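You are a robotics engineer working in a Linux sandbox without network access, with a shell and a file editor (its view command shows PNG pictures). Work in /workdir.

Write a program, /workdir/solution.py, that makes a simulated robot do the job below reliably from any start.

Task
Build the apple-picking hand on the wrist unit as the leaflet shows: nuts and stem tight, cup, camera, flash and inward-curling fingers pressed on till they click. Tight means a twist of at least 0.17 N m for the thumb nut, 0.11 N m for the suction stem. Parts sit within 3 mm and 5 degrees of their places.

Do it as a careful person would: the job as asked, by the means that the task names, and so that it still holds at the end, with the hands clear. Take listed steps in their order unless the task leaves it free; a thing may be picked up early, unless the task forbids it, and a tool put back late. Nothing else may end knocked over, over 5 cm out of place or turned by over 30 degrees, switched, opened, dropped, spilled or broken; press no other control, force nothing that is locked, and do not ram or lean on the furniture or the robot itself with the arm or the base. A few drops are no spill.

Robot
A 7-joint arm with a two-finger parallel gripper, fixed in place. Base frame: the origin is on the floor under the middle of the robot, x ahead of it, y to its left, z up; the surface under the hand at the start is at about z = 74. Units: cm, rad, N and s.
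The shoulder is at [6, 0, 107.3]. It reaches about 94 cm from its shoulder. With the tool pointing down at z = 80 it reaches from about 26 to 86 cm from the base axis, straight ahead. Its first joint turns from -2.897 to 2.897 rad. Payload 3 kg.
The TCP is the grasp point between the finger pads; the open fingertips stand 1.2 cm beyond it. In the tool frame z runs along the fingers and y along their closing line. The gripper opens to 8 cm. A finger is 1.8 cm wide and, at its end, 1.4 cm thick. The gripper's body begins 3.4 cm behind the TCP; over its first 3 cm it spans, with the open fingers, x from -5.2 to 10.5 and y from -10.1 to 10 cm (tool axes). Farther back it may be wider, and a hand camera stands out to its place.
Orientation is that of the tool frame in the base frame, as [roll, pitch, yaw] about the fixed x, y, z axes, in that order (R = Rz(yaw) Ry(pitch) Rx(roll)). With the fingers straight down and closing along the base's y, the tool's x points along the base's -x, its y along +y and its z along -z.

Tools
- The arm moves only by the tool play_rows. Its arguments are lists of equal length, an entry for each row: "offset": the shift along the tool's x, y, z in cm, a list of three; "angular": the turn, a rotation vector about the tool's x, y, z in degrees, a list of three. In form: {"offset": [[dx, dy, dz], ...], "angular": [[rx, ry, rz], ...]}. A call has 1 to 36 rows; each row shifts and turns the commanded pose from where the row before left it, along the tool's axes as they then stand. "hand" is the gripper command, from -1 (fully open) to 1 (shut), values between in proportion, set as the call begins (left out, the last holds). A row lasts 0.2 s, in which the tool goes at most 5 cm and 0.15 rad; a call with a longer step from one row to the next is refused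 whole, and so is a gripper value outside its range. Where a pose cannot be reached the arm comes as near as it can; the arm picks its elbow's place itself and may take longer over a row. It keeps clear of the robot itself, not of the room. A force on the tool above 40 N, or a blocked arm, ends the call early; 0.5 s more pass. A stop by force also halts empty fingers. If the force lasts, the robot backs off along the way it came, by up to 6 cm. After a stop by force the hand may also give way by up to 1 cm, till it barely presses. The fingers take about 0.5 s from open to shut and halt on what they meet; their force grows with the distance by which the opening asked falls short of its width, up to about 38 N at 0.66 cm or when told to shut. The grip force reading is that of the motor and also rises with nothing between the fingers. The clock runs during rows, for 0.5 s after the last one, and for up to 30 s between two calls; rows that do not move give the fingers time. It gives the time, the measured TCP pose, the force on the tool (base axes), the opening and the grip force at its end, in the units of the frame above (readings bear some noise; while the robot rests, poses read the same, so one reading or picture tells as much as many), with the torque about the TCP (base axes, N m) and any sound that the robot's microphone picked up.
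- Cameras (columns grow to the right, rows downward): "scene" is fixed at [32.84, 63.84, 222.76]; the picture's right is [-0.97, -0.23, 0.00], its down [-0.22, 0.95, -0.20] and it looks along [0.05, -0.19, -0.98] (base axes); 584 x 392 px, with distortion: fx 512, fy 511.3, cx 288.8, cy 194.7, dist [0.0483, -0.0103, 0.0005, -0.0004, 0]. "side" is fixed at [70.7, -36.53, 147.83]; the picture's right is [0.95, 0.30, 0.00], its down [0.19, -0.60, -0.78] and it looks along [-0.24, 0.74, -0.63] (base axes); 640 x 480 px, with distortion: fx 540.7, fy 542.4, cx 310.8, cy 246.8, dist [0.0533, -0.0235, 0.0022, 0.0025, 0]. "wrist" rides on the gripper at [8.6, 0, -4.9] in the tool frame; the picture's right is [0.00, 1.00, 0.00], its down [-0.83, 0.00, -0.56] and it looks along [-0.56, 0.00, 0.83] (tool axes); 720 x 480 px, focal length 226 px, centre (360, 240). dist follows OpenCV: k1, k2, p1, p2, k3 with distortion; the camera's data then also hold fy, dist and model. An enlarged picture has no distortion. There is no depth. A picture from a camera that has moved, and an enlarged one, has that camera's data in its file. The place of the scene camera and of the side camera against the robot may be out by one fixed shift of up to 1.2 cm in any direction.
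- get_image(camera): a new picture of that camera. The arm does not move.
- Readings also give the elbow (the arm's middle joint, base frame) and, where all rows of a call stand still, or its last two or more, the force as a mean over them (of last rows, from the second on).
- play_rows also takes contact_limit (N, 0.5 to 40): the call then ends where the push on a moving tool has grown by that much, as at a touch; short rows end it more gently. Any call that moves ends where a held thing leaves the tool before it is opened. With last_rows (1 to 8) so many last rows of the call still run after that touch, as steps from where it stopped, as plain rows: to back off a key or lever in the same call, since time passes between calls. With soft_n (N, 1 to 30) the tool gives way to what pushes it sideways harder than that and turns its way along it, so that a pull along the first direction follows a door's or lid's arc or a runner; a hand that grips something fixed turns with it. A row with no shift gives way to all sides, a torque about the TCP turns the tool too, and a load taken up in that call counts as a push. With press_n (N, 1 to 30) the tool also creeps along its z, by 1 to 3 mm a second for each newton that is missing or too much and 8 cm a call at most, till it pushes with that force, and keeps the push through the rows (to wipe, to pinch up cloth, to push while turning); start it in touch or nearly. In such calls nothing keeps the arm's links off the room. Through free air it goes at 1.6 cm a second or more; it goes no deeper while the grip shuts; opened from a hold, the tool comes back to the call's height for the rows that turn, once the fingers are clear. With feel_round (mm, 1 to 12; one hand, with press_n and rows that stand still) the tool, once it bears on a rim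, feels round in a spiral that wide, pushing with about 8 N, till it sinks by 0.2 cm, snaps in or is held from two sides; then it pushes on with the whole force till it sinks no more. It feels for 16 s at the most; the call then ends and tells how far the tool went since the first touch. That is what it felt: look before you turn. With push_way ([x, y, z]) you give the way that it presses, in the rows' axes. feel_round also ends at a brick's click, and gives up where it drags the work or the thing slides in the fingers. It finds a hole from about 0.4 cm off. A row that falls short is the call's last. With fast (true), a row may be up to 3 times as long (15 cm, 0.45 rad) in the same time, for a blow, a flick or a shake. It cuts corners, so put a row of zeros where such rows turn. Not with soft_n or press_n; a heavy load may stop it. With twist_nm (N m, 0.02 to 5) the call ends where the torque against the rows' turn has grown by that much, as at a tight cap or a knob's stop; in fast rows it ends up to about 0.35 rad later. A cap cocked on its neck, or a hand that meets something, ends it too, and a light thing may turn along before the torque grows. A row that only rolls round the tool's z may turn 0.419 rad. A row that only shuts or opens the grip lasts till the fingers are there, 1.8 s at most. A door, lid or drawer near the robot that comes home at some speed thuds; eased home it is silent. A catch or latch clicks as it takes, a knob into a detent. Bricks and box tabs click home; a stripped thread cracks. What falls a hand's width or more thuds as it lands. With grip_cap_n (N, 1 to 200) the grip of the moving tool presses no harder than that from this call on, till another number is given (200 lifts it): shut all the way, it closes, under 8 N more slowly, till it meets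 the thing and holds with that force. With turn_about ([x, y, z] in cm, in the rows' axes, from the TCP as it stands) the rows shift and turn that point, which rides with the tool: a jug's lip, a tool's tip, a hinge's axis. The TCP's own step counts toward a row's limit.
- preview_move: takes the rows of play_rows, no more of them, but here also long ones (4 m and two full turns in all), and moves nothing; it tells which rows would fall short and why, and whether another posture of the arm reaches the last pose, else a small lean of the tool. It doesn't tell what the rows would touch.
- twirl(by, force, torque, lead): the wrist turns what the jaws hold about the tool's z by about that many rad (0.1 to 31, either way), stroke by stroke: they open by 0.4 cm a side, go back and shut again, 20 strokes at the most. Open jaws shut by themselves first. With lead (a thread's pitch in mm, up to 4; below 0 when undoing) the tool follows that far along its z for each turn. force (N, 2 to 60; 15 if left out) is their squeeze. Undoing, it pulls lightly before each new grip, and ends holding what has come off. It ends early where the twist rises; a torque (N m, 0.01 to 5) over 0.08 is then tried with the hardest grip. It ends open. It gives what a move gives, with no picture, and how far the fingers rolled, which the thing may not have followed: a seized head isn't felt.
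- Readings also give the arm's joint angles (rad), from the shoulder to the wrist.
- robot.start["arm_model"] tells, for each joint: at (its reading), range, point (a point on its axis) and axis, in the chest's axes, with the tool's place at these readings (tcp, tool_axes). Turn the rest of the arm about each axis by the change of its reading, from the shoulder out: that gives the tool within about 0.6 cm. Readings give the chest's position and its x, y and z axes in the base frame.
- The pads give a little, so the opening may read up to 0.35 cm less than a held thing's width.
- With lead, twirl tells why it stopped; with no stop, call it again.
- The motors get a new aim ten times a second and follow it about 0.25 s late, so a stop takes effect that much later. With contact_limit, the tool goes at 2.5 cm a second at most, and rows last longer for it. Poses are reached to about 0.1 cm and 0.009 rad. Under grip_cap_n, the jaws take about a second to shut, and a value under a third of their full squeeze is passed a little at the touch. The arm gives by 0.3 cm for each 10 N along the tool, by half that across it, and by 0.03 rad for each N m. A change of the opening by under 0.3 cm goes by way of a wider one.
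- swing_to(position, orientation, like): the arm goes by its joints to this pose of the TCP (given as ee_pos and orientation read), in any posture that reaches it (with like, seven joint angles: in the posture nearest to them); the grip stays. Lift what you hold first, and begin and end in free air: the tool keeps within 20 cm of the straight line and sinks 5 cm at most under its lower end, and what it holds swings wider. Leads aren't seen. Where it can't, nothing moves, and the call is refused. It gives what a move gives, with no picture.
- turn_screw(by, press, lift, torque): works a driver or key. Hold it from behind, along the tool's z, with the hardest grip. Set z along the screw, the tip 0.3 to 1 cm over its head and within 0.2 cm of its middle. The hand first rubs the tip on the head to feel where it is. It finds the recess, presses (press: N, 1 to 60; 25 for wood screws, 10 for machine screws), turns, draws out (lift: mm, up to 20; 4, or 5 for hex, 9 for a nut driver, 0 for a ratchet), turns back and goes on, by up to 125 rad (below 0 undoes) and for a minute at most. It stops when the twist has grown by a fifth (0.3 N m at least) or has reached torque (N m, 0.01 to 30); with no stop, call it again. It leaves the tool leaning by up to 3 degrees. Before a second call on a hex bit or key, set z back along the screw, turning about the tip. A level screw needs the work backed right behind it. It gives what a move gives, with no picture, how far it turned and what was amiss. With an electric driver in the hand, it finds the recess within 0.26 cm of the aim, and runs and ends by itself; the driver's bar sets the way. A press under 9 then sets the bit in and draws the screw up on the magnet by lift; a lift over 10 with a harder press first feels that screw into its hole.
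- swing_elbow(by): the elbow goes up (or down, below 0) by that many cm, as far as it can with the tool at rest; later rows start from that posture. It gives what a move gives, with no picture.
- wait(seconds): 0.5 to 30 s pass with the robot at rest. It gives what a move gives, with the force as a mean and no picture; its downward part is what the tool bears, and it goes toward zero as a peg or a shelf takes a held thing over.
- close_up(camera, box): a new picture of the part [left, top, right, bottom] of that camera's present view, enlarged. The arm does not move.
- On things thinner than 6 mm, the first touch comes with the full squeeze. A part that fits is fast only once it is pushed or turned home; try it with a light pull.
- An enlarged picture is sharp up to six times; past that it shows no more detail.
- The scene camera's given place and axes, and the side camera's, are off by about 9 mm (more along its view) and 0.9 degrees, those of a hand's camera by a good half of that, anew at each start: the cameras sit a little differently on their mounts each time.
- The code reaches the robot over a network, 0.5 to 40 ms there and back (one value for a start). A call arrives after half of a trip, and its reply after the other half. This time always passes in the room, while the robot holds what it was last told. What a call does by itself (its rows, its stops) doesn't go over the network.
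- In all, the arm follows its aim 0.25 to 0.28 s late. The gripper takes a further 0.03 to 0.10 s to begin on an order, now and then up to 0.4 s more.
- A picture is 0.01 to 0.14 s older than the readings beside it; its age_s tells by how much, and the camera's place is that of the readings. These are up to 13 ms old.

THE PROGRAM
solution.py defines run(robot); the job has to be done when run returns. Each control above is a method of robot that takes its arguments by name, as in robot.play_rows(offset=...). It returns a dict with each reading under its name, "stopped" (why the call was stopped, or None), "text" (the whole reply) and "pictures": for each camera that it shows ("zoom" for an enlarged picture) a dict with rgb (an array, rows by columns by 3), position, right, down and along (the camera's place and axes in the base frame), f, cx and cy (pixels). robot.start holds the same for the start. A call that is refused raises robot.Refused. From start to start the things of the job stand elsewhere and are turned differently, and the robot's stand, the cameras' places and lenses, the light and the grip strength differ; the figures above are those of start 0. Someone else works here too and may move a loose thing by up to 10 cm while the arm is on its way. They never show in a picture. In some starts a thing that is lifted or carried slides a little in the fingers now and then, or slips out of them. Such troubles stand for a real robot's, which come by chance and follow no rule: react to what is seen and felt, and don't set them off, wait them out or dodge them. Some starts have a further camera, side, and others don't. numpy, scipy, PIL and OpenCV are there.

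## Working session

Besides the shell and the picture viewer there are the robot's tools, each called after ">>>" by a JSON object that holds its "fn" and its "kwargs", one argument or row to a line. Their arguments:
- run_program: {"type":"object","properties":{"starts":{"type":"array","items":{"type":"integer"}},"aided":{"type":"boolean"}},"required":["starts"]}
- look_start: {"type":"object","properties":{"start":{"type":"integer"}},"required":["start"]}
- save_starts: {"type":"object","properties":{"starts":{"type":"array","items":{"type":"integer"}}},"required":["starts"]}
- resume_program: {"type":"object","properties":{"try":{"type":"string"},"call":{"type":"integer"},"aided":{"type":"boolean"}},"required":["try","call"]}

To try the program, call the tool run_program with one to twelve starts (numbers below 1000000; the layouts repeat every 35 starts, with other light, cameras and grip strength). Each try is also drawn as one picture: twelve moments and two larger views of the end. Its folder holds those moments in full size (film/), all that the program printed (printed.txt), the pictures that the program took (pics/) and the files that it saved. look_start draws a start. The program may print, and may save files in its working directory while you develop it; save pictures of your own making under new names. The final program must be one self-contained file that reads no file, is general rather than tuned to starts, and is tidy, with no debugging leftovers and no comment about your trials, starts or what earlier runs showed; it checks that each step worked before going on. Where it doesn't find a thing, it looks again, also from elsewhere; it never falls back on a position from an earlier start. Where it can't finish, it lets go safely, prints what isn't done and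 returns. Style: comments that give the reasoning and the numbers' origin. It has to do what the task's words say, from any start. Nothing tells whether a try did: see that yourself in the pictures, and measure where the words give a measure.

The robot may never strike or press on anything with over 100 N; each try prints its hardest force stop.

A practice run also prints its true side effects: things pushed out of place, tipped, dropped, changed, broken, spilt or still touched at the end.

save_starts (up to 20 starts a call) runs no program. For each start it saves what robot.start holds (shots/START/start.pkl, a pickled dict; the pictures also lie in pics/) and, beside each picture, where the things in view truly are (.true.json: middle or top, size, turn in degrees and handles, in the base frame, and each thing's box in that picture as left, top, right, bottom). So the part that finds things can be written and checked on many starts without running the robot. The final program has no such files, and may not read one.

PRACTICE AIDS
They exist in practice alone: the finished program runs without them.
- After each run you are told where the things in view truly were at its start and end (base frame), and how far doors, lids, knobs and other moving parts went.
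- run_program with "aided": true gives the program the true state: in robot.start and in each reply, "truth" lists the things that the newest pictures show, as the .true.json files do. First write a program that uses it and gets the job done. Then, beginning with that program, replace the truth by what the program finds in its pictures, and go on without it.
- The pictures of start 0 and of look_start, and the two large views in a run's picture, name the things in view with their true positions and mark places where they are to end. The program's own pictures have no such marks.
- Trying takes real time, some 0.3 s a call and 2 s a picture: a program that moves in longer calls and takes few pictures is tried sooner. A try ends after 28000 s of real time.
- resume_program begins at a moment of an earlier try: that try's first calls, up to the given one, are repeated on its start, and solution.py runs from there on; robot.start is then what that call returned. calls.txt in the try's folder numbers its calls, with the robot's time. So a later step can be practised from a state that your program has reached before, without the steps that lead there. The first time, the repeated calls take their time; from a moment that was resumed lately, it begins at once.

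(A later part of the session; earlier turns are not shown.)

```bash
cd /workdir; cat dev/src/a_geometry.py dev/src/b_shapes.py
```

```text
"""Builds the apple-picking hand on the wrist unit, in the order of the leaflet.

The hand camera does all the seeing.  Every thing is described by a small solid
model, and a thing is found by laying its model's edges and colours over the
pictures.  The unit is found first and serves as the target that calibrates the
camera's mount; then the table is surveyed.  Each part is looked at again before
it is gripped, in the fingers before it goes on, and in its place afterwards.

Lengths are in cm, angles in rad, forces in N; a pose is a 4 x 4 matrix.
"""
import functools
import itertools
from dataclasses import dataclass, field

import cv2
import numpy as np
from scipy.spatial import ConvexHull
from scipy.spatial.transform import Rotation

# ---------------------------------------------------------------- geometry

X, Y, Z = np.eye(3)
TURN = 2 * np.pi
DEG = np.pi / 180


def norm(v):
    return np.linalg.norm(v, axis=-1)


def unit(v):
    return v / np.maximum(norm(v), 1e-12)[..., None]


def rot(vector):
    return cv2.Rodrigues(np.asarray(vector, float))[0]


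def rotvec(R):
    return Rotation.from_matrix(R).as_rotvec()


def rot_onto(a, b):
    """The shortest rotation that takes direction a to direction b."""
    axis = np.cross(a, b)
    return rot((unit(axis) if norm(axis) > 1e-9 else Y) * np.arctan2(norm(axis), a @ b))


def pose(position=(0, 0, 0), R=None, yaw=0.0):
    T = np.eye(4)
    T[:3, :3] = rot(yaw * Z) if R is None else R
    T[:3, 3] = position
    return T


def inv(T):
    return pose(-T[:3, :3].T @ T[:3, 3], T[:3, :3].T)


def apply(T, points):
    return np.asarray(points) @ T[:3, :3].T + T[:3, 3]


def shifted(T, by):
    return pose(T[:3, 3] + by, T[:3, :3])


def apart(A, B):
    """Distance and angle between two poses."""
    return norm(A[:3, 3] - B[:3, 3]), norm(rotvec(A[:3, :3].T @ B[:3, :3]))


def heading(angle):
    return np.array([np.cos(angle), np.sin(angle), 0.0])


def bearing_of(vector):
    return np.arctan2(vector[1], vector[0])


def yaws(n, span=TURN):
    return np.array([pose(yaw=span * k / n) for k in range(n)])


def attitudes(step, fold):
    """All attitudes, about step apart, of a thing that looks the same in so many turns about its z."""
    n = int(2 * TURN / step ** 2)
    spins = yaws(int(TURN / fold / step) + 1, TURN / fold) if fold else [pose()]
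    # The thing's axis runs over the sphere in a spiral that turns by the golden angle.
    return [pose(yaw=2.39996 * k) @ pose(R=rot(np.arccos(1 - (2 * k + 1) / n) * Y)) @ spin
            for k in range(n) for spin in spins]


def grid(middle, radius, step):
    """Points at the height of middle, in a disc round it."""
    xy = np.mgrid[-radius:radius:step, -radius:radius:step].reshape(2, -1).T
    return middle + np.c_[xy, np.zeros(len(xy))][norm(xy) < radius]


def thinned(points, step):
    """Indices of one point in each cube of that size."""
    return np.sort(np.unique(np.floor(points / step + 0.37), axis=0, return_index=True)[1])


def box(x0, x1, y0, y1, z0, z1):
    return np.array(list(itertools.product((x0, x1), (y0, y1), (z0, z1))), float)


def slab(hx, hy, z0, z1, x=0.0):
    return box(x - hx, x + hx, -hy, hy, z0, z1)


def lathe(*profile, at=(0, 0), n=24):
    """Corners of a round solid from (radius, z) pairs; one flat looks along +x."""
    a = (np.arange(n) + 0.5) * TURN / n
    grow = 2 / (1 + np.cos(np.pi / n))          # the polygon straddles the circle
    return np.concatenate([np.c_[at[0] + grow * r * np.cos(a), at[1] + grow * r * np.sin(a),
                                 np.full(n, z)] for r, z in profile])


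def cylinder(r, z0, z1, **where):
    return lathe((r, z0), (r, z1), **where)


class Solids:
    """A union of convex solids, each given by its corners."""

    def __init__(self, corners):
        self.hulls = [ConvexHull(c) for c in corners]
        planes = [h.equations[np.unique(np.round(h.equations, 5) + 0.0, axis=0, return_index=True)[1]]
                  for h in self.hulls]
        self.planes = np.concatenate(planes)
        self.first = np.cumsum([0] + [len(p) for p in planes[:-1]])
        self.corners = np.concatenate(corners)
        self.middle = (self.corners.min(0) + self.corners.max(0)) / 2
        self.radius = norm(self.corners - self.middle).max()

    def distances(self, points):
        """A lower bound of each point's distance from each solid; negative inside."""
        return np.maximum.reduceat(points @ self.planes[:, :3].T + self.planes[:, 3], self.first, axis=1)

    def cast(self, origins, directions):
        """How far each ray goes till it enters a solid (inf if it never does)."""
        height = origins @ self.planes[:, :3].T + self.planes[:, 3] + 0.004
        rate = directions @ self.planes[:, :3].T
        t = -height / np.where(np.abs(rate) < 1e-9, 1e-9, rate)
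        enter = np.maximum(np.maximum.reduceat(np.where(rate <= -1e-9, t, 0), self.first, axis=1), 0)
        leave = np.minimum.reduceat(np.where(rate > -1e-9, t, 1e4), self.first, axis=1)
        return np.where(enter < leave, enter, np.inf).min(1)

    def hides(self, points, eye):
        way = unit(eye - points)
        return self.cast(points + 0.03 * way, way) < norm(eye - points)


class Shape(Solids):
    """Coloured solids, with points along their edges and over their faces."""

    def __init__(self, solids, step=0.1):
        super().__init__([corners for corners, _ in solids])
        self._sample_edges(step)
        self._sample_faces(step, np.array([colour for _, colour in solids]))
        skin = np.r_[self.edge, self.face]
        self.skin = skin[thinned(skin, 3 * step)]
        self._outlooks = {}

    def _buried(self, points, owner):
        d = self.distances(points)
        d[np.arange(len(points)), owner] = 1
        return (d < 0).any(1)

    def _sample_edges(self, step):
        rows = []
        for k, hull in enumerate(self.hulls):
            normals = hull.equations[:, :3]
            for i, (triangle, neighbours) in enumerate(zip(hull.simplices, hull.neighbors)):
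                for corner, j in enumerate(neighbours):
                    if j > i and normals[i] @ normals[j] < 0.99999:
                        a, b = hull.points[np.delete(triangle, corner)]
                        n = max(1, round(norm(b - a) / step))
                        rows += [(k, *(a + (b - a) * (m + 0.5) / n), *unit(b - a), *normals[i], *normals[j])
                                 for m in range(n)]
        rows = np.array(rows)
        owner, (P, along, n1, n2) = rows[:, 0].astype(int), np.split(rows[:, 1:], 4, axis=1)
        # An edge doesn't show where other solids cover both its faces, or carry one on flush.
        cos, e = (n1 * n2).sum(1, keepdims=True), 0.004
        b1 = self._buried(P + e * n1 + 3 * e * unit(n1 * cos - n2), owner)
        b2 = self._buried(P + e * n2 + 3 * e * unit(n2 * cos - n1), owner)
        keep = ~((b1 & b2) | ((b1 | b2) & ~self._buried(P + 2 * e * unit(n1 + n2), owner)))
        self.edge, self.along, self.n1, self.n2 = P[keep], along[keep], n1[keep], n2[keep]
        self.sharp = cos[keep, 0] < 0.88        # blunter edges show only as an outline

    def _sample_faces(self, step, colours):
        triangles = np.concatenate([h.points[h.simplices] for h in self.hulls])
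        normals = np.concatenate([h.equations[:, :3] for h in self.hulls])
        owner = np.concatenate([np.full(len(h.simplices), k) for k, h in enumerate(self.hulls)])
        area = norm(np.cross(triangles[:, 1] - triangles[:, 0], triangles[:, 2] - triangles[:, 0])) / 2
        random = np.random.default_rng(0)
        i = random.choice(len(area), int(area.sum() / (1.5 * step) ** 2), p=area / area.sum())
        P = (triangles[i] * random.dirichlet((1, 1, 1), len(i))[..., None]).sum(1)
        keep = thinned(P, 2.5 * step)
        keep = keep[~self._buried(P[keep] + 0.004 * normals[i[keep]], owner[i[keep]])]
        self.face, self.normal, self.colour = P[keep], normals[i[keep]], colours[owner[i[keep]]]

    def edges_from(self, eye):
        """Indices of the edge points that show from there."""
        way = eye - self.edge
        f1, f2 = (way * self.n1).sum(1) > 0, (way * self.n2).sum(1) > 0
        i = np.flatnonzero(np.where(self.sharp, f1 | f2, f1 ^ f2))
        return i[~self.hides(self.edge[i], eye)]

    def faces_from(self, eye):
        """Indices of the face points that show from there, each as often as its slant allows."""
        slant = (unit(eye - self.face) * self.normal).sum(1)
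        i = np.flatnonzero(slant > 0.15 + 0.85 * (np.arange(len(slant)) * 0.618 % 1))
        return i[~self.hides(self.face[i], eye)]

    def outlook(self, eye):
        """A few of the edge and face points that show from about that side, kept for reuse."""
        key = tuple(np.round(unit(eye - self.middle) * 5))
        if key not in self._outlooks:
            eye = self.middle + 35 * unit(np.array(key))
            edges, faces = self.edges_from(eye), self.faces_from(eye)
            few = int(np.clip(12 * self.radius, 40, 120))
            self._outlooks[key] = tuple(i[np.linspace(0, len(i) - 1, min(n, len(i))).astype(int)]
                                        for i, n in ((edges, few), (faces, few // 2)))
        return self._outlooks[key]


# ---------------------------------------------------------------- the things
# All sizes were measured on enlarged pictures of the things.  A part's frame has its origin
# in the middle of its underside and z up; the unit's frame lies on the table, with x toward
# the flash's bracket and y toward the leaflet.

PALE, DARK, RED, WARM, GREEN, BLUE, ANY = range(7)

STUDS = (30 * DEG, 150 * DEG, 270 * DEG)        # bearings round the unit's shaft
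CHANNELS = (90 * DEG, 210 * DEG, 330 * DEG)
STUD_CIRCLE = 4.8
DISC_TOP = 5.8
BRACKET_TOP = 4.6
PEG_OUT = 9.7
PLATE = (8.46, 6.97, 0.8)                       # half length, half width, height
BOARD = (9.0, 3.5, 1.17)


def hole(r, z, at=(0, 0)):
    """A hole shows only by its rim, so it is a wafer of no set colour."""
    return cylinder(r, z - 0.02, z + 0.012, at=at, n=16), ANY


def turned(bearings, solids):
    return [(apply(pose(yaw=a), corners), colour) for a in bearings for corners, colour in solids]


def unit_shape():
    solids = [(slab(*PLATE[:2], 0, PLATE[2]), RED),
              (cylinder(4.8, PLATE[2], 1.95), PALE), (cylinder(4.15, 1.95, 5.2), PALE),
              (cylinder(6.19, 5.2, DISC_TOP, n=48), DARK),
              (slab(11.39, 2.27, 4.1, BRACKET_TOP), PALE),
              (cylinder(0.59, DISC_TOP, 9.7, n=16), PALE),
              (lathe((0.4, 9.7), (0.4, 10.7), (0.3, 10.8), n=16), PALE),
              (lathe((0.5, BRACKET_TOP), (0.5, 5.57), (0.35, 5.77), at=(PEG_OUT, 0), n=16), PALE),
              (np.r_[slab(0.5, 0.9, BRACKET_TOP, 5.5, -PEG_OUT), slab(0.35, 0.75, 5.5, 5.8, -PEG_OUT)], PALE)]
    solids += [(cylinder(0.4, PLATE[2], 0.9, at=at, n=8), PALE)
               for at in itertools.product((-7.24, 7.24), (-5.71, 5.71))]
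    stud = dict(at=(STUD_CIRCLE, 0), n=12)
    solids += turned(STUDS, [(cylinder(0.64, DISC_TOP, 7.45, **stud), PALE),
                             (lathe((0.29, 7.45), (0.29, 9.37), (0.21, 9.45), **stud), PALE)])
    # A channel is three walls, each with a lip that flares outward.
    knee, lip = 6.35, 6.72
    walls = [box(5.67, 5.82, -1.05, 1.05, DISC_TOP, knee),
             np.r_[box(5.67, 5.82, -1.05, 1.05, knee, knee), box(5.8, 5.97, -1.05, 1.05, lip, lip)]]
    for side in ((1, 1, 1), (1, -1, 1)):
        walls += [side * box(2.4, 5.96, 1.05, 1.2, DISC_TOP, knee),
                  side * np.r_[box(2.4, 5.96, 1.05, 1.2, knee, knee), box(2.4, 5.96, 1.19, 1.36, lip, lip)]]
    return Shape(solids + turned(CHANNELS, [(wall, PALE) for wall in walls]), step=0.14)


def leaflet_shape():
    """A board that leans back from its lower edge, the origin, over a flat foot."""
    leaning = pose(R=rot(-32 * DEG * X))
    return Shape([(apply(leaning, box(-21.3, 21.3, 0, 0.3, 0, 31.3)), PALE),
                  (box(-21.2, 21.2, 0.3, 16.6, 0, 0.2), ANY)], step=0.35)


def board_shape():
    return Shape([(slab(*BOARD[:2], 0, BOARD[2]), WARM)]
                 + [(cylinder(0.45, BOARD[2], 2.1, at=(x, 0), n=8), ANY) for x in (-6, 0, 6)], step=0.14)


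def finger_shape():
    """A square socket and a blade of four straight pieces that curls toward -x."""
    knots = ((1.96, -0.37, 0.6), (4.55, 0.31, 1.29), (7.03, 0.5, 1.5), (9.22, -0.1, 0.9), (10.83, -1.2, -0.2))
    blade = [box(inner, outer, -0.89, 0.89, z, z) for z, inner, outer in knots]
    pad = [box(inner - 0.28, inner, -0.85, 0.85, z, z) for z, inner, _ in knots[2:]]
    return Shape([(slab(0.99, 0.99, 0, 1.96), PALE)]
                 + [(np.r_[a, b], PALE) for a, b in zip(blade, blade[1:])]
                 + [(np.r_[a, b], GREEN) for a, b in zip(pad, pad[1:])])


@dataclass(eq=False)
class Kind:
    """A kind of thing.

    fold:  how many turns about its z look the same; 0 for a round thing.
    lies:  the directions that may point down when it has fallen over.
    holds: where the jaws may take it: (middle of the zone, closing line, width, how unwelcome).
    """
    name: str
    shape: Shape
    colour: int
    count: int = 1
    fold: int = 1
    lies: tuple = ()
    holds: tuple = ()

    def rest(self, down):
        """Its pose on level ground, on the side of its hull that faces about that way."""
        faces = ConvexHull(self.shape.corners).equations
        face = faces[np.argmax(faces[:, :3] @ unit(np.array(down, float)))]
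        return pose(-face[3] * Z, np.eye(3) if face[2] < -0.999 else rot_onto(face[:3], -Z))

    def twins(self):
        """The turns about its z that leave it the same."""
        return yaws(self.fold or 24)


def hold(z, width, x=0.0, line=Y, cost=0.0):
    return np.array([x, 0, z]), unit(np.array(line, float)), width, cost


UNIT = Kind('wrist unit', unit_shape(), DARK)
LEAFLET = Kind('leaflet', leaflet_shape(), PALE)
PEG_BOARD = Kind('peg board', board_shape(), WARM, fold=2)

GEAR = Kind('drive gear', Shape([(cylinder(1.84, 0, 1.54), WARM), hole(0.63, 1.54)]), WARM,
            fold=0, lies=(X,), holds=(hold(0.8, 3.68),))
KNUCKLE = Kind('knuckle block', Shape([
    (box(-1.79, -0.17, -0.97, 0.97, 0, 1.6), BLUE), (box(-0.17, 1.79, -0.97, 0.97, 0, 2.4), BLUE),
    (np.r_[slab(0.5, 0.58, 2.4, 3.6, 0.8), slab(0.37, 0.45, 3.8, 3.8, 0.8)], PALE)]), BLUE,
    count=3, lies=(Y, -Y, X, -X, (-0.7, 0, 0.7)),
    holds=(hold(1.5, 1.94, x=0.8), hold(1.0, 3.58, line=X, cost=2.0)))
COVER = Kind('three-armed cover', Shape(
    [(cylinder(3.16, 0, 0.58, n=32), PALE), (cylinder(1.37, 0.58, 2.2), PALE), hole(0.665, 2.2)]
    + turned((0, TURN / 3, 2 * TURN / 3), [(box(2.5, 4.3, -0.89, 0.89, 0, 0.58), PALE),
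                                           (cylinder(1.01, 0, 0.58, at=(STUD_CIRCLE, 0), n=16), PALE),
                                           hole(0.365, 0.58, (STUD_CIRCLE, 0))])), PALE,
    fold=3, holds=tuple(hold(1.45, 2.74, line=heading(a * DEG)) for a in range(0, 60, 15)))
NUT = Kind('thumb nut', Shape([(cylinder(0.62, 0, 1.13, n=16), WARM), (cylinder(1.22, 1.13, 2.46), RED),
                               hole(0.3, 2.46)]), RED,
           count=3, fold=0, lies=(X, (0.88, 0, -0.47), Z), holds=(hold(1.8, 2.44),))
STEM = Kind('suction stem', Shape([(lathe((1.19, 0), (1.19, 2.1), (1.1, 2.19)), WARM),
                                   (lathe((0.45, 2.19), (0.45, 3.0), (0.33, 3.16), n=16), WARM)]), WARM,
            fold=0, lies=(X,), holds=(hold(1.2, 2.38),))
CUP = Kind('suction cup', Shape([(cylinder(0.98, 0, 1.1), GREEN),
                                 (lathe((0.98, 1.1), (1.7, 1.56), (0.98, 1.9)), GREEN),
                                 (lathe((0.98, 1.9), (1.8, 2.25), (0.98, 2.55)), GREEN),
                                 (lathe((0.98, 2.43), (1.8, 2.85), (1.8, 2.93)), GREEN)]), GREEN,
           fold=0, lies=(Z, X, (0.9, 0, -0.42)), holds=(hold(2.4, 3.6),))
FLASH = Kind('flash head', Shape([(cylinder(1.39, 0, 3.2), WARM), (cylinder(1.09, 3.2, 3.27), PALE)]), WARM,
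             fold=0, lies=(X, Z), holds=(hold(2.0, 2.78),))
CAMERA = Kind('fruit camera', Shape([(slab(1.25, 2.17, 0, 3.0), DARK)] + [
    solid for y in (-1.1, 1.1)
    for solid in ((cylinder(0.72, 3.0, 3.32, at=(0, y), n=16), ANY), hole(0.53, 3.32, (0, y)))]), DARK,
    fold=2, lies=(X, Y, Z), holds=(hold(2.0, 4.34), hold(2.0, 2.5, line=X)))
FINGER = Kind('curved finger', finger_shape(), PALE, count=3, lies=(Y, -Y, (1, 0, -0.07), -X),
              holds=(hold(9.4, 1.78, x=0.2), hold(8.1, 1.78, x=0.6, cost=0.5), hold(5.8, 1.78, x=0.9, cost=1.0),
                     hold(5.0, 0.99, x=0.84, line=(1, 0, -0.08), cost=2.0)))

PARTS = (KNUCKLE, NUT, CUP, FLASH, GEAR, STEM, CAMERA, COVER, FINGER)


def jaw_corners(opening):
    """The two jaws in the tool frame: a tip that carries the pad, and a shank that flares."""
    h = opening / 2
    tip = np.r_[box(-0.9, 0.9, h, h + 1.45, 1.2, 1.2), box(-0.95, 0.95, h, h + 1.6, -0.65, -0.65)]
    shank = np.r_[box(-0.95, 0.95, h + 0.1, h + 1.6, -0.65, -0.65), box(-1.05, 1.05, h + 0.1, h + 2.7, -3.5, -2.3)]
    return [corners * (1, side, 1) for side in (1, -1) for corners in (tip, shank)]


def hand_corners():
    """The gripper's body, the box on its back, and the hand camera on its strut."""
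    camera = apply(pose((9.3, 0, -6.5), rot(-34 * DEG * Y)), slab(1.35, 1.35, -1.35, 1.35))
    return [np.r_[slab(2.1, 10.2, -3.4, -3.4), slab(3.1, 10.4, -11.3, -8)],
            box(-5.2, -2, -1.7, 1.7, -8.6, -5), camera,
            np.r_[slab(0.6, 0.6, -7.6, -6.4, 9), slab(0.6, 0.6, -13, -10.5, 2.5)]]


@dataclass(eq=False)
class Thing:
    """A thing in the room.  It is loose until it is built in, or if it is never to be moved, fixed."""
    kind: Kind
    pose: np.ndarray
    loose: bool = False

    @property
    def place(self):
        return self.pose[:3, 3]

    @property
    def middle(self):
        return apply(self.pose, self.kind.shape.middle)

    @property
    def corners(self):
        return apply(self.pose, self.kind.shape.corners)

    @property
    def skin(self):
        return apply(self.pose, self.kind.shape.skin)

    @property
    def upright(self):
        return self.pose[2, 2] > np.cos(10 * DEG)

    def sides(self):
        """The sides on which a fallen thing may be laid, beginning with the one it lies on."""
        sides = [down for down in self.kind.lies if abs(down[2]) < 0.5 and not self.upright]
        return sorted(sides, key=lambda down: self.pose[2, :3] @ down)

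    def distance(self, points):
        return self.kind.shape.distances(apply(inv(self.pose), points)).min(1)
```

```bash
cd /workdir; cat dev/src/d_arm.py dev/src/e_scene.py
```

```text
# ---------------------------------------------------------------- the arm

# Link lengths from the arm's model: shoulder to elbow, elbow to wrist, the wrist's offset from
# the tool's axis, and from there to the TCP.  The forearm's own axis is bent down by KINK.
UPPER_ARM, FOREARM, WRIST_OFFSET, TOOL_LENGTH, KINK = 32.66, 39.28, 8.8, 20.7, 12.1 * DEG
ROW_SHIFT, ROW_TURN, ROW_ROLL, ROWS = 4.5, 0.14, 0.41, 36       # just within a call's limits
GIVE = np.array([0.015, 0.015, 0.03])                           # cm for each N, in the tool's axes


class Trouble(Exception):
    """A step went wrong in a way that a new look and a new try may mend."""


@dataclass
class Posture:
    """How the arm stands, elbow up, for a place and a direction of the tool."""
    hub: np.ndarray         # where the wrist's offset meets the tool's axis
    wrist: np.ndarray
    elbow: np.ndarray
    zero: np.ndarray        # the tool's axes with the last joint at zero
    slack: float            # how much farther the arm could stretch
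    bend: float             # the sixth joint; the wrist is singular where it is zero


class Arm:
    """The robot's controls, in terms of poses.  It keeps track of the commanded pose, the aim."""

    def __init__(self, robot):
        self.robot = robot
        start, model = robot.start, robot.start['arm_model']
        self.shoulder = np.array(start['chest position']) + np.array(model['point'][0]) @ start['chest axes']
        self.roll_range = np.array(model['range'][6])
        self.lens = Lens()
        self.heard = []
        self._read(start)
        self.aim = self.at

    def _read(self, reply):
        self.reply, self.stopped = reply, reply['stopped']
        self.at = pose(reply['ee_pos'], Rotation.from_euler('xyz', reply['orientation']).as_matrix())
        self.width = reply['grip_width']
        self.force = np.array(reply.get('mean force', reply['contact_force']))
        self.last_joint = reply['joint angles'][6]
        if reply.get('heard'):
            self.heard.append(str(reply['heard']))

    # -- kinematics

    def posture(self, position, way):
        hub = position - TOOL_LENGTH * way
        back = unit((self.shoulder - hub) * (1, 1, 0))
        side = first = unit(back - (back @ way) * way)
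        for _ in range(4):                      # the wrist's offset lies in the forearm's plane
            wrist = hub + WRIST_OFFSET * side
            span, out = norm(wrist - self.shoulder), unit(wrist - self.shoulder)
            up = unit(Z - out[2] * out)
            along = (UPPER_ARM ** 2 - FOREARM ** 2 + span ** 2) / (2 * span)
            elbow = self.shoulder + along * out + np.sqrt(max(UPPER_ARM ** 2 - along ** 2, 0)) * up
            forearm = rot(KINK * np.cross(up, out)) @ unit(wrist - elbow)
            athwart = (forearm @ way) * way - forearm
            side = unit(athwart + 0.1 * side)
        bend = np.arctan2(norm(athwart), forearm @ way) * (1 if athwart @ first > 0 else -1)
        return Posture(hub, wrist, elbow, np.c_[side, np.cross(way, side), way], UPPER_ARM + FOREARM - span, bend)

    def roll_of(self, T, posture=None):
        """The last joint's angle for a pose, counted about the middle of its range."""
        x = T[:3, 0] @ (posture or self.posture(T[:3, 3], T[:3, 2])).zero
        middle = self.roll_range.mean()
        return (np.arctan2(x[1], x[0]) - middle + np.pi) % TURN - np.pi + middle

    def rolled(self, position, way, roll):
        return pose(position, self.posture(position, way).zero @ rot(roll * Z))

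    def strain(self, T):
        """How near a pose is to the arm's limits: about 0 when far, inf when beyond."""
        posture = self.posture(T[:3, 3], T[:3, 2])
        room = np.abs(self.roll_of(T, posture) - self.roll_range.mean()) - np.ptp(self.roll_range) / 2
        if not (0.6 < posture.slack < 45 and posture.bend > 0.1 and room < -0.15):
            return np.inf
        return (0.5 * max(0, 4 - posture.slack) + 5 * max(0, 0.5 - posture.bend)
                + 3 * max(0, room + 0.5) + 0.1 * (room + np.pi))

    def eased(self, T):
        """That pose, drawn in and rolled just so far that the arm takes it with ease."""
        position, way = T[:3, 3].copy(), T[:3, 2]
        while self.posture(position, way).slack < 3 and norm((position - self.shoulder)[:2]) > 40:
            position += unit((self.shoulder - position) * (1, 1, 0))
        roll = self.roll_of(pose(position, T[:3, :3]))
        return self.rolled(position, way, np.clip(roll, *(self.roll_range + (0.35, -0.35))))

    def line(self, goal, step=ROW_SHIFT, start=None):
        """Poses, a row apart, straight to a goal that is turned by little."""
        start = self.aim if start is None else start
        shift, turn = goal[:3, 3] - start[:3, 3], rotvec(start[:3, :3].T @ goal[:3, :3])
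        n = int(max(1, np.ceil(norm(shift) / step), np.ceil(norm(turn) / ROW_TURN)))
        return [pose(start[:3, 3] + shift * k / n, start[:3, :3] @ rot(turn * k / n)) for k in range(1, n + 1)]

    def swing(self, start, goal):
        """Poses from start to goal, both included, that roll the way the last joint allows."""
        rolls = self.roll_of(start), self.roll_of(goal)
        n = int(max(2, norm(goal[:3, 3] - start[:3, 3]) / 2, abs(rolls[1] - rolls[0]) / 0.1,
                    norm(goal[:3, 2] - start[:3, 2]) / 0.1))
        mixes = [(1 - t) * start + t * goal for t in np.linspace(0, 1, n + 1)]
        return [self.rolled(T[:3, 3], unit(T[:3, 2]), roll) for T, roll in zip(mixes, np.linspace(*rolls, n + 1))]

    def paced(self, path):
        """Rows along a path of poses, each as long as a row may be."""
        path = [self.aim] + list(path)
        lengths = [max(d / ROW_SHIFT, a / ROW_TURN) for d, a in map(apart, path, path[1:])]
        marks = np.r_[0, np.cumsum(lengths)]
        rows = []
        for mark in np.linspace(0, marks[-1], int(marks[-1]) + 2)[1:]:
            k = min(np.searchsorted(marks, mark, 'right'), len(lengths)) - 1
            t, (a, b) = (mark - marks[k]) / max(lengths[k], 1e-9), path[k:k + 2]
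            rows.append(pose((1 - t) * a[:3, 3] + t * b[:3, 3], a[:3, :3] @ rot(t * rotvec(a[:3, :3].T @ b[:3, :3]))))
        return rows

    # -- moving

    def _rows(self, poses):
        steps = [inv(a) @ b for a, b in zip([self.aim] + poses, poses)]
        return dict(offset=[s[:3, 3].round(4).tolist() for s in steps],
                    angular=[(rotvec(s[:3, :3]) / DEG).round(4).tolist() for s in steps])

    def _call(self, control, **arguments):
        try:
            return control(**arguments)
        except self.robot.Refused as refusal:
            raise Trouble(f'the robot refused: {refusal}') from refusal

    def _relaxed(self):
        """Where the tool would be if nothing pushed it."""
        R = self.at[:3, :3]
        return self.at[:3, 3] - R @ (GIVE * (self.force @ R))

    def play(self, poses, opening=None, **options):
        """Runs a row to each pose; tells whether all of them ran."""
        if opening is not None:
            options['hand'] = float(np.clip(1 - opening / 4, -1, 1))
        for k in range(0, len(poses), ROWS):
            some = poses[k:k + ROWS]
            far = apart(self.aim, some[-1])[0] > 10
            self._read(self._call(self.robot.play_rows, **self._rows(some), **options))
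            # The robot doesn't tell its aim.  It stays within 0.1 cm and 0.01 rad of the readings,
            # so it is taken from them where they differ more, and drawn toward them on long ways.
            position, R = some[-1][:3, 3], some[-1][:3, :3]
            turn = rotvec(R.T @ self.at[:3, :3])
            if self.stopped or 'press_n' in options or norm(position - self._relaxed()) > 0.25:
                position = self._relaxed()
            self.aim = pose(position, R @ rot(turn * (1 if norm(turn) > 0.035 else 0.3 * far)))
            if self.stopped:
                return False
        return True

    def roll(self, by, lead=0.0, wait=0, **options):
        """Turns the tool about its z, following a thread of that pitch, after some rows for the jaws."""
        n = int(abs(by) / ROW_ROLL) + 1
        return self.play([self.aim] * wait + [self.aim @ pose(lead * by * k / n / TURN * Z, yaw=by * k / n)
                                              for k in range(1, n + 1)], **options)

    def twist(self, readings):
        """The mean torque about the vertical that the resting tool feels; one reading errs by 0.025 N m."""
        return np.mean([self._call(self.robot.wait, seconds=0.5)['wrist_torque'][2] for _ in range(readings)])

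    def rest(self, rows=2, **options):
        return self.play([self.aim] * rows, **options)

    def move(self, goal, step=ROW_SHIFT, **options):
        return self.play(self.line(goal, step), **options)

    def home_in(self, goal, point=(0, 0, 0), **options):
        """Goes the last bit to a goal in three moves, and takes out the mean error that their ends show.

        The joints stick and slip by about 0.05 cm anew with each move, so one reading tells
        little.  The error is judged at a point that rides with the tool.
        """
        meant, shift, turn = self.aim, np.zeros(3), np.zeros(3)
        for k in (1, 2, 3):
            shift += (apply(meant, point) - apply(self.at, point)) / k
            turn += rotvec(meant[:3, :3] @ self.at[:3, :3].T) / (k + 1)
            meant = pose(meant[:3, 3] + (goal - meant)[:3, 3] / (4 - k), goal[:3, :3])
            anchor = apply(meant, point)
            if not self.move(pose(anchor + shift, rot(turn)) @ pose(-anchor) @ meant, **options):
                return False
        if norm(apply(goal, point) - apply(self.at, point)) > 0.4:
            self.stopped = 'the arm falls short'
        return not self.stopped

    # -- looking

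    def view(self, picture, aim):
        """The readings of the tool and of its camera differ by a shift that stays the same."""
        self.lens.offsets.append((self.at @ CAMERA_ON_TOOL)[:3, 3] - picture['position'])
        return View(picture, self.lens, self.width, aim)

    def look(self, points, border=0.0):
        """A picture of the part of the camera's view that holds those points, or comes nearest to them."""
        given = self.robot.start['pictures']['wrist']
        size = np.array(given['rgb'].shape[1::-1])
        q = apply(inv(self.at @ CAMERA_ON_TOOL @ self.lens.mount), points)
        depth = np.maximum(q[:, 2:], 1.0)
        uv = (given['cx'], given['cy']) + given['f'] * q[:, :2] / depth
        spare = 4 + border * given['f'] / depth.mean()
        low, high = np.clip(uv.min(0) - spare, 0, size), np.clip(uv.max(0) + spare, 0, size)
        share = np.clip(((high - low) / size).max(), 1 / 6, 1)          # sharp up to six times
        span = np.ceil(share * 120).astype(int) * size // 120
        corner = np.clip(np.round((low + high - span) / 2), 0, size - span).astype(int)
        reply = self._call(self.robot.close_up, camera='wrist', box=[*corner.tolist(), *(corner + span).tolist()])
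        return self.view(reply['pictures']['zoom'], np.mean(points, axis=0))


def pointing_down(position, bearing, pitch=0.0):
    """A tool pose with its camera toward that bearing; pitch swings the tips toward the camera's side."""
    return pose(position, rot(bearing * Z) @ rot(np.pi * X) @ rot(pitch * Y))


# ---------------------------------------------------------------- the scene

# A thing in plain view has a likeness of 0.6 to 0.85; a wrong model on it stays under 0.55.
SURE, LIKELY, GONE = 0.58, 0.47, 0.36


def best_matches(kind, turns, spots, views, slack, how_many, apart_by=6):
    """The best few matches that lie some slacks apart from each other, as things."""
    scores, poses = matches(kind, turns, spots, views, slack)
    chosen, top = [], scores.max(initial=0)
    while len(chosen) < how_many and len(spots) and scores.max() > max(0.2, top / 2):
        k = np.argmax(scores)
        chosen.append(Thing(kind, poses[k]))
        scores[norm(spots - spots[k]) < apart_by * slack] = 0
    return chosen


def find_unit(view, near, height):
    """The unit is a dark disc over a red plate; its edges tell it from the leaflet's pictures."""
    view.forget()
    spots = grid(np.r_[near[:2], height], 90, 1.0)
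    for colour, ring, share in ((DARK, lathe((4, DISC_TOP), n=12), 0.25), (RED, lathe((8, PLATE[2])), 0.04)):
        v, u, shown = view.sample(spots[:, None] + ring)
        spots = spots[((view.classes[v, u] == colour) & shown).mean(1) > share]
    found = best_matches(UNIT, yaws(36), spots, [view], 0.5, 2)
    found += [Thing(UNIT, thing.pose @ pose(yaw=np.pi)) for thing in found]     # it is nearly two-sided
    for thing in found:
        fit(thing, [view], reaches=(1, 0.5, 0.3))
    scores = [likeness(thing, [view])[0] for thing in found]
    return found[np.argmax(scores)] if found and max(scores) > 0.33 else None


class Scene:
    """What is known to stand on the table."""

    def __init__(self, wrist_unit):
        self.unit = wrist_unit
        self.things = [wrist_unit]
        self.outline = None

    @property
    def table(self):
        return self.unit.place[2]

    def at(self, x, y, z=0.0):
        """A point given in the unit's frame."""
        return apply(self.unit.pose, (x, y, z))

    def of_kind(self, kind):
        return [thing for thing in self.things if thing.kind is kind]

    def besides(self, *some):
        return [thing for thing in self.things if thing not in some]

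    def missing(self):
        return [kind for kind in (PEG_BOARD,) + PARTS if len(self.of_kind(kind)) < kind.count]

    def grounded(self, spots):
        """The spots at the height of what they lie on: the table, the unit's plate or the peg board."""
        spots = np.c_[spots[:, :2], np.full(len(spots), self.table)]
        for thing, size in [(self.unit, PLATE)] + [(board, BOARD) for board in self.of_kind(PEG_BOARD)]:
            spots[(np.abs(apply(inv(thing.pose), spots)[:, :2]) < size[:2]).all(1), 2] = self.table + size[2]
        return spots

    def inland(self, points):
        """How far inside the table's edge the points are."""
        return -(points[:, :2] @ self.outline[:, :2].T + self.outline[:, 2]).max(1)

    def _prepare(self, views):
        for view in views:
            view.forget()
            for thing in self.things:
                view.learn(thing.kind.shape, thing.pose)

    def calibrate(self, views):
        """Finds the unit's true place and the camera's true mount; tells whether most views then agree.

        Each view alone puts the unit somewhere else, by up to twice the mount's error.  The shift
        of the mount that explains this is the start for a fit of all edges in all views.
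        """
        whole, lens, rows = self.unit, views[0].lens, []
        for view in views:
            view.forget()
            turn = pose(R=whole.pose[:3, :3])
            for seeming in best_matches(UNIT, [turn], grid(whole.place, 4, 0.3), [view], 0.3, 1):
                fit(seeming, [view], reaches=(0.5, 0.3))
                ray = seeming.middle - view.eye
                rate = (np.outer(ray / ray[2], Z) - np.eye(3)) @ view.pose[:3, :3]
                trust = likeness(seeming, [view])[0] ** 2
                rows += [trust * np.c_[np.eye(2), rate[:2], (seeming.place - whole.place)[:2]]]
        rows = np.concatenate(rows + [0.02 * np.eye(5, 6)])
        x = np.linalg.lstsq(rows[:, :5], rows[:, 5], rcond=None)[0]
        whole.pose, lens.mount = shifted(whole.pose, np.r_[x[:2], 0]), lens.mount @ pose(x[2:])
        for view in views:
            view.refresh()
        fit(whole, views, (), RAISED, (0.8, 0.6, 0.5, 0.3, 0.2, 0.12, 0.08, 0.08), calibrate=True)
        return np.median([likeness(whole, [view])[0] for view in views]) > LIKELY

    def trace_table(self, views):
        """The table is the grey round the unit; a cell that any view shows as grass is not on it."""
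        self._prepare(views)
        cells = self.unit.place + np.dstack([*np.mgrid[-75:76, -75:76], np.zeros((151, 151))])
        grey, grass = np.zeros((2, 151, 151), int)
        for view in views:
            v, u, shown = view.sample(cells)
            grey += shown & (view.classes[v, u] == PALE)
            grass += shown & (view.classes[v, u] == GRASS)
        on = ((grey > 0) & (grass == 0)) | (norm(cells - self.unit.place) < 14)
        labels = cv2.connectedComponents(cv2.morphologyEx(on.astype(np.uint8), cv2.MORPH_OPEN, np.ones((5, 5))))[1]
        self.outline = ConvexHull(cells[labels == labels[75, 75]][:, :2]).equations

    def find_leaflet(self, views):
        """It faces the robot from behind the unit."""
        self._prepare(views)
        turns = [pose(R=self.unit.pose[:3, :3]) @ pose(yaw=a * DEG) for a in range(-24, 25, 3)]
        found = best_matches(LEAFLET, turns, grid(self.at(0, 26), 26, 1.0), views, 0.8, 3)
        for thing in found:
            fit(thing, views, self.things, reaches=(2, 1, 0.5, 0.3))
        if found:
            self.things.append(max(found, key=lambda thing: likeness(thing, views, self.things)[0]))
        return bool(found)

    def _promising(self, spots, views, colour):
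        """The spots round which most views show that colour, and edges that no known thing explains."""
        ring = np.r_[lathe((0.5, 1.0), n=4), lathe((1.1, 1.2), n=10)]
        raised = spots[:, 2:] > self.table + 0.5        # there a known thing is always the background
        votes, voters = np.zeros((2, len(spots)))
        for view in views:
            v, u, shown = view.sample(spots[:, None] + ring)
            known = cv2.dilate(np.isfinite(view.depth).astype(np.uint8), np.ones((3, 3)))[v // CELL, u // CELL]
            telling = shown & (raised | (known == 0))
            edges = ((view.ridges(0.25).max(0)[v, u] > 150) & telling).sum(1) >= 3
            coloured = ((view.classes[v, u] == colour) & shown).sum(1) >= (2 if colour == PALE else 5)
            votes += edges & coloured
            voters += telling.mean(1) > 0.5
        return spots[votes > 0.55 * np.maximum(voters, 1)]

    def _intrudes(self, thing):
        skin = thing.skin
        return any(norm(other.middle - thing.middle) < other.kind.shape.radius + thing.kind.shape.radius
                   and other.distance(skin).min() < -0.25 for other in self.things)

    def _candidates(self, kind, spots, views):
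        """Poses of that kind on these spots, standing or fallen, each with its likeness."""
        found, wanted = [], kind.count - len(self.of_kind(kind))
        for down in (-Z,) + kind.lies:
            if sum(score > SURE + 0.05 for score, _ in found) >= wanted:
                break
            rest, standing = kind.rest(down), down[2] == -1
            rest = shifted(rest, -apply(rest, Z) * (1, 1, 0))   # the spot lies under the point 1 cm up its axis
            arm = norm(apply(rest, kind.shape.corners)[:, :2]).max()
            slack = 0.25 if arm < 4.5 else 0.5  # large things are sought in coarser steps
            if kind.fold == 0 and abs(down[2]) == 1:
                turns, ways = [rest], SLIDE
            else:
                span = TURN / kind.fold if standing else TURN
                turns, ways = [T @ rest for T in yaws(int(span * max(arm, 3) / (3 * slack)), span)], LEVEL
            some = spots[thinned(spots, 1.4 * slack)]
            for thing in best_matches(kind, turns, some, views, slack, wanted + 2):
                thing.loose = kind in PARTS
                seeing = [view for view in views if view.frames(thing.middle)]
                fit(thing, seeing, self.things, ways, (2.5 * slack, 1.5 * slack, 0.25))
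                if not standing and kind is FINGER:     # it may lean on something
                    fit(thing, seeing, self.things, FREE, (0.6, 0.3))
                score, sights = likeness(thing, seeing, self.things)
                # A fallen pose must be clearly better than a standing one to be believed.
                found.append((score * sights / (sights + 0.1) - (0 if standing else 0.03), thing))
        return found

    def discover(self, views, middle, radius, least=SURE):
        """Seeks the missing things in that disc; returns those that it has added to the scene."""
        spots = self.grounded(grid(middle, radius, 0.35))
        spots = spots[self.inland(spots) > 1.5]
        self._prepare(views)
        added = []
        # The board may carry others, and grey things show best once the coloured ones are explained.
        for kinds in ((PEG_BOARD,), PARTS[:-2], (COVER,), (FINGER,)):
            kinds = [kind for kind in kinds if kind in self.missing()]
            spots = self.grounded(spots)
            promising = {colour: self._promising(spots, views, colour) for colour in {k.colour for k in kinds}}
            found = [c for kind in kinds for c in self._candidates(kind, promising[kind.colour], views)]
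            for score, thing in sorted(found, key=lambda c: -c[0]):
                if score > least and thing.kind in self.missing() and not self._intrudes(thing):
                    self.things.append(thing)
                    added.append(thing)
                    for view in views:
                        view.learn(thing.kind.shape, thing.pose)
        return added

    def rummage(self, kind, views, middle, radius):
        """Seeks a thing that has come to rest on others, at any height and in any attitude; tells if it is found."""
        shape = kind.shape
        slack = 0.35 if shape.radius < 4 else 0.7
        self._prepare(views)
        spots = np.concatenate([grid(np.r_[middle[:2], self.table + z], radius, 1.6 * slack)
                                for z in np.arange(0.8, 15, 1.6 * slack)])
        spots = self._promising(spots - Z, views, kind.colour) + Z
        room = np.min([thing.distance(spots) for thing in self.things], axis=0, initial=np.inf)
        spots = spots[(room > 0.2) & (room < shape.radius)]
        turns = [shifted(T, -apply(T, shape.middle)) for T in attitudes(2.5 * slack / shape.radius, kind.fold)]
        found = best_matches(kind, turns, spots, views, slack, 10, apart_by=2)
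        for thing in found:
            thing.loose = True
            fit(thing, views, self.things, FREE, (1.2, 0.9, 0.6, 0.4, 0.25, 0.15))
        scores = [0 if self._intrudes(thing) else score * sights / (sights + 0.2)
                  for thing in found for score, sights in [likeness(thing, views, self.things)]]
        if max(scores, default=0) < LIKELY:
            return False
        self.things.append(found[np.argmax(scores)])
        return True
```

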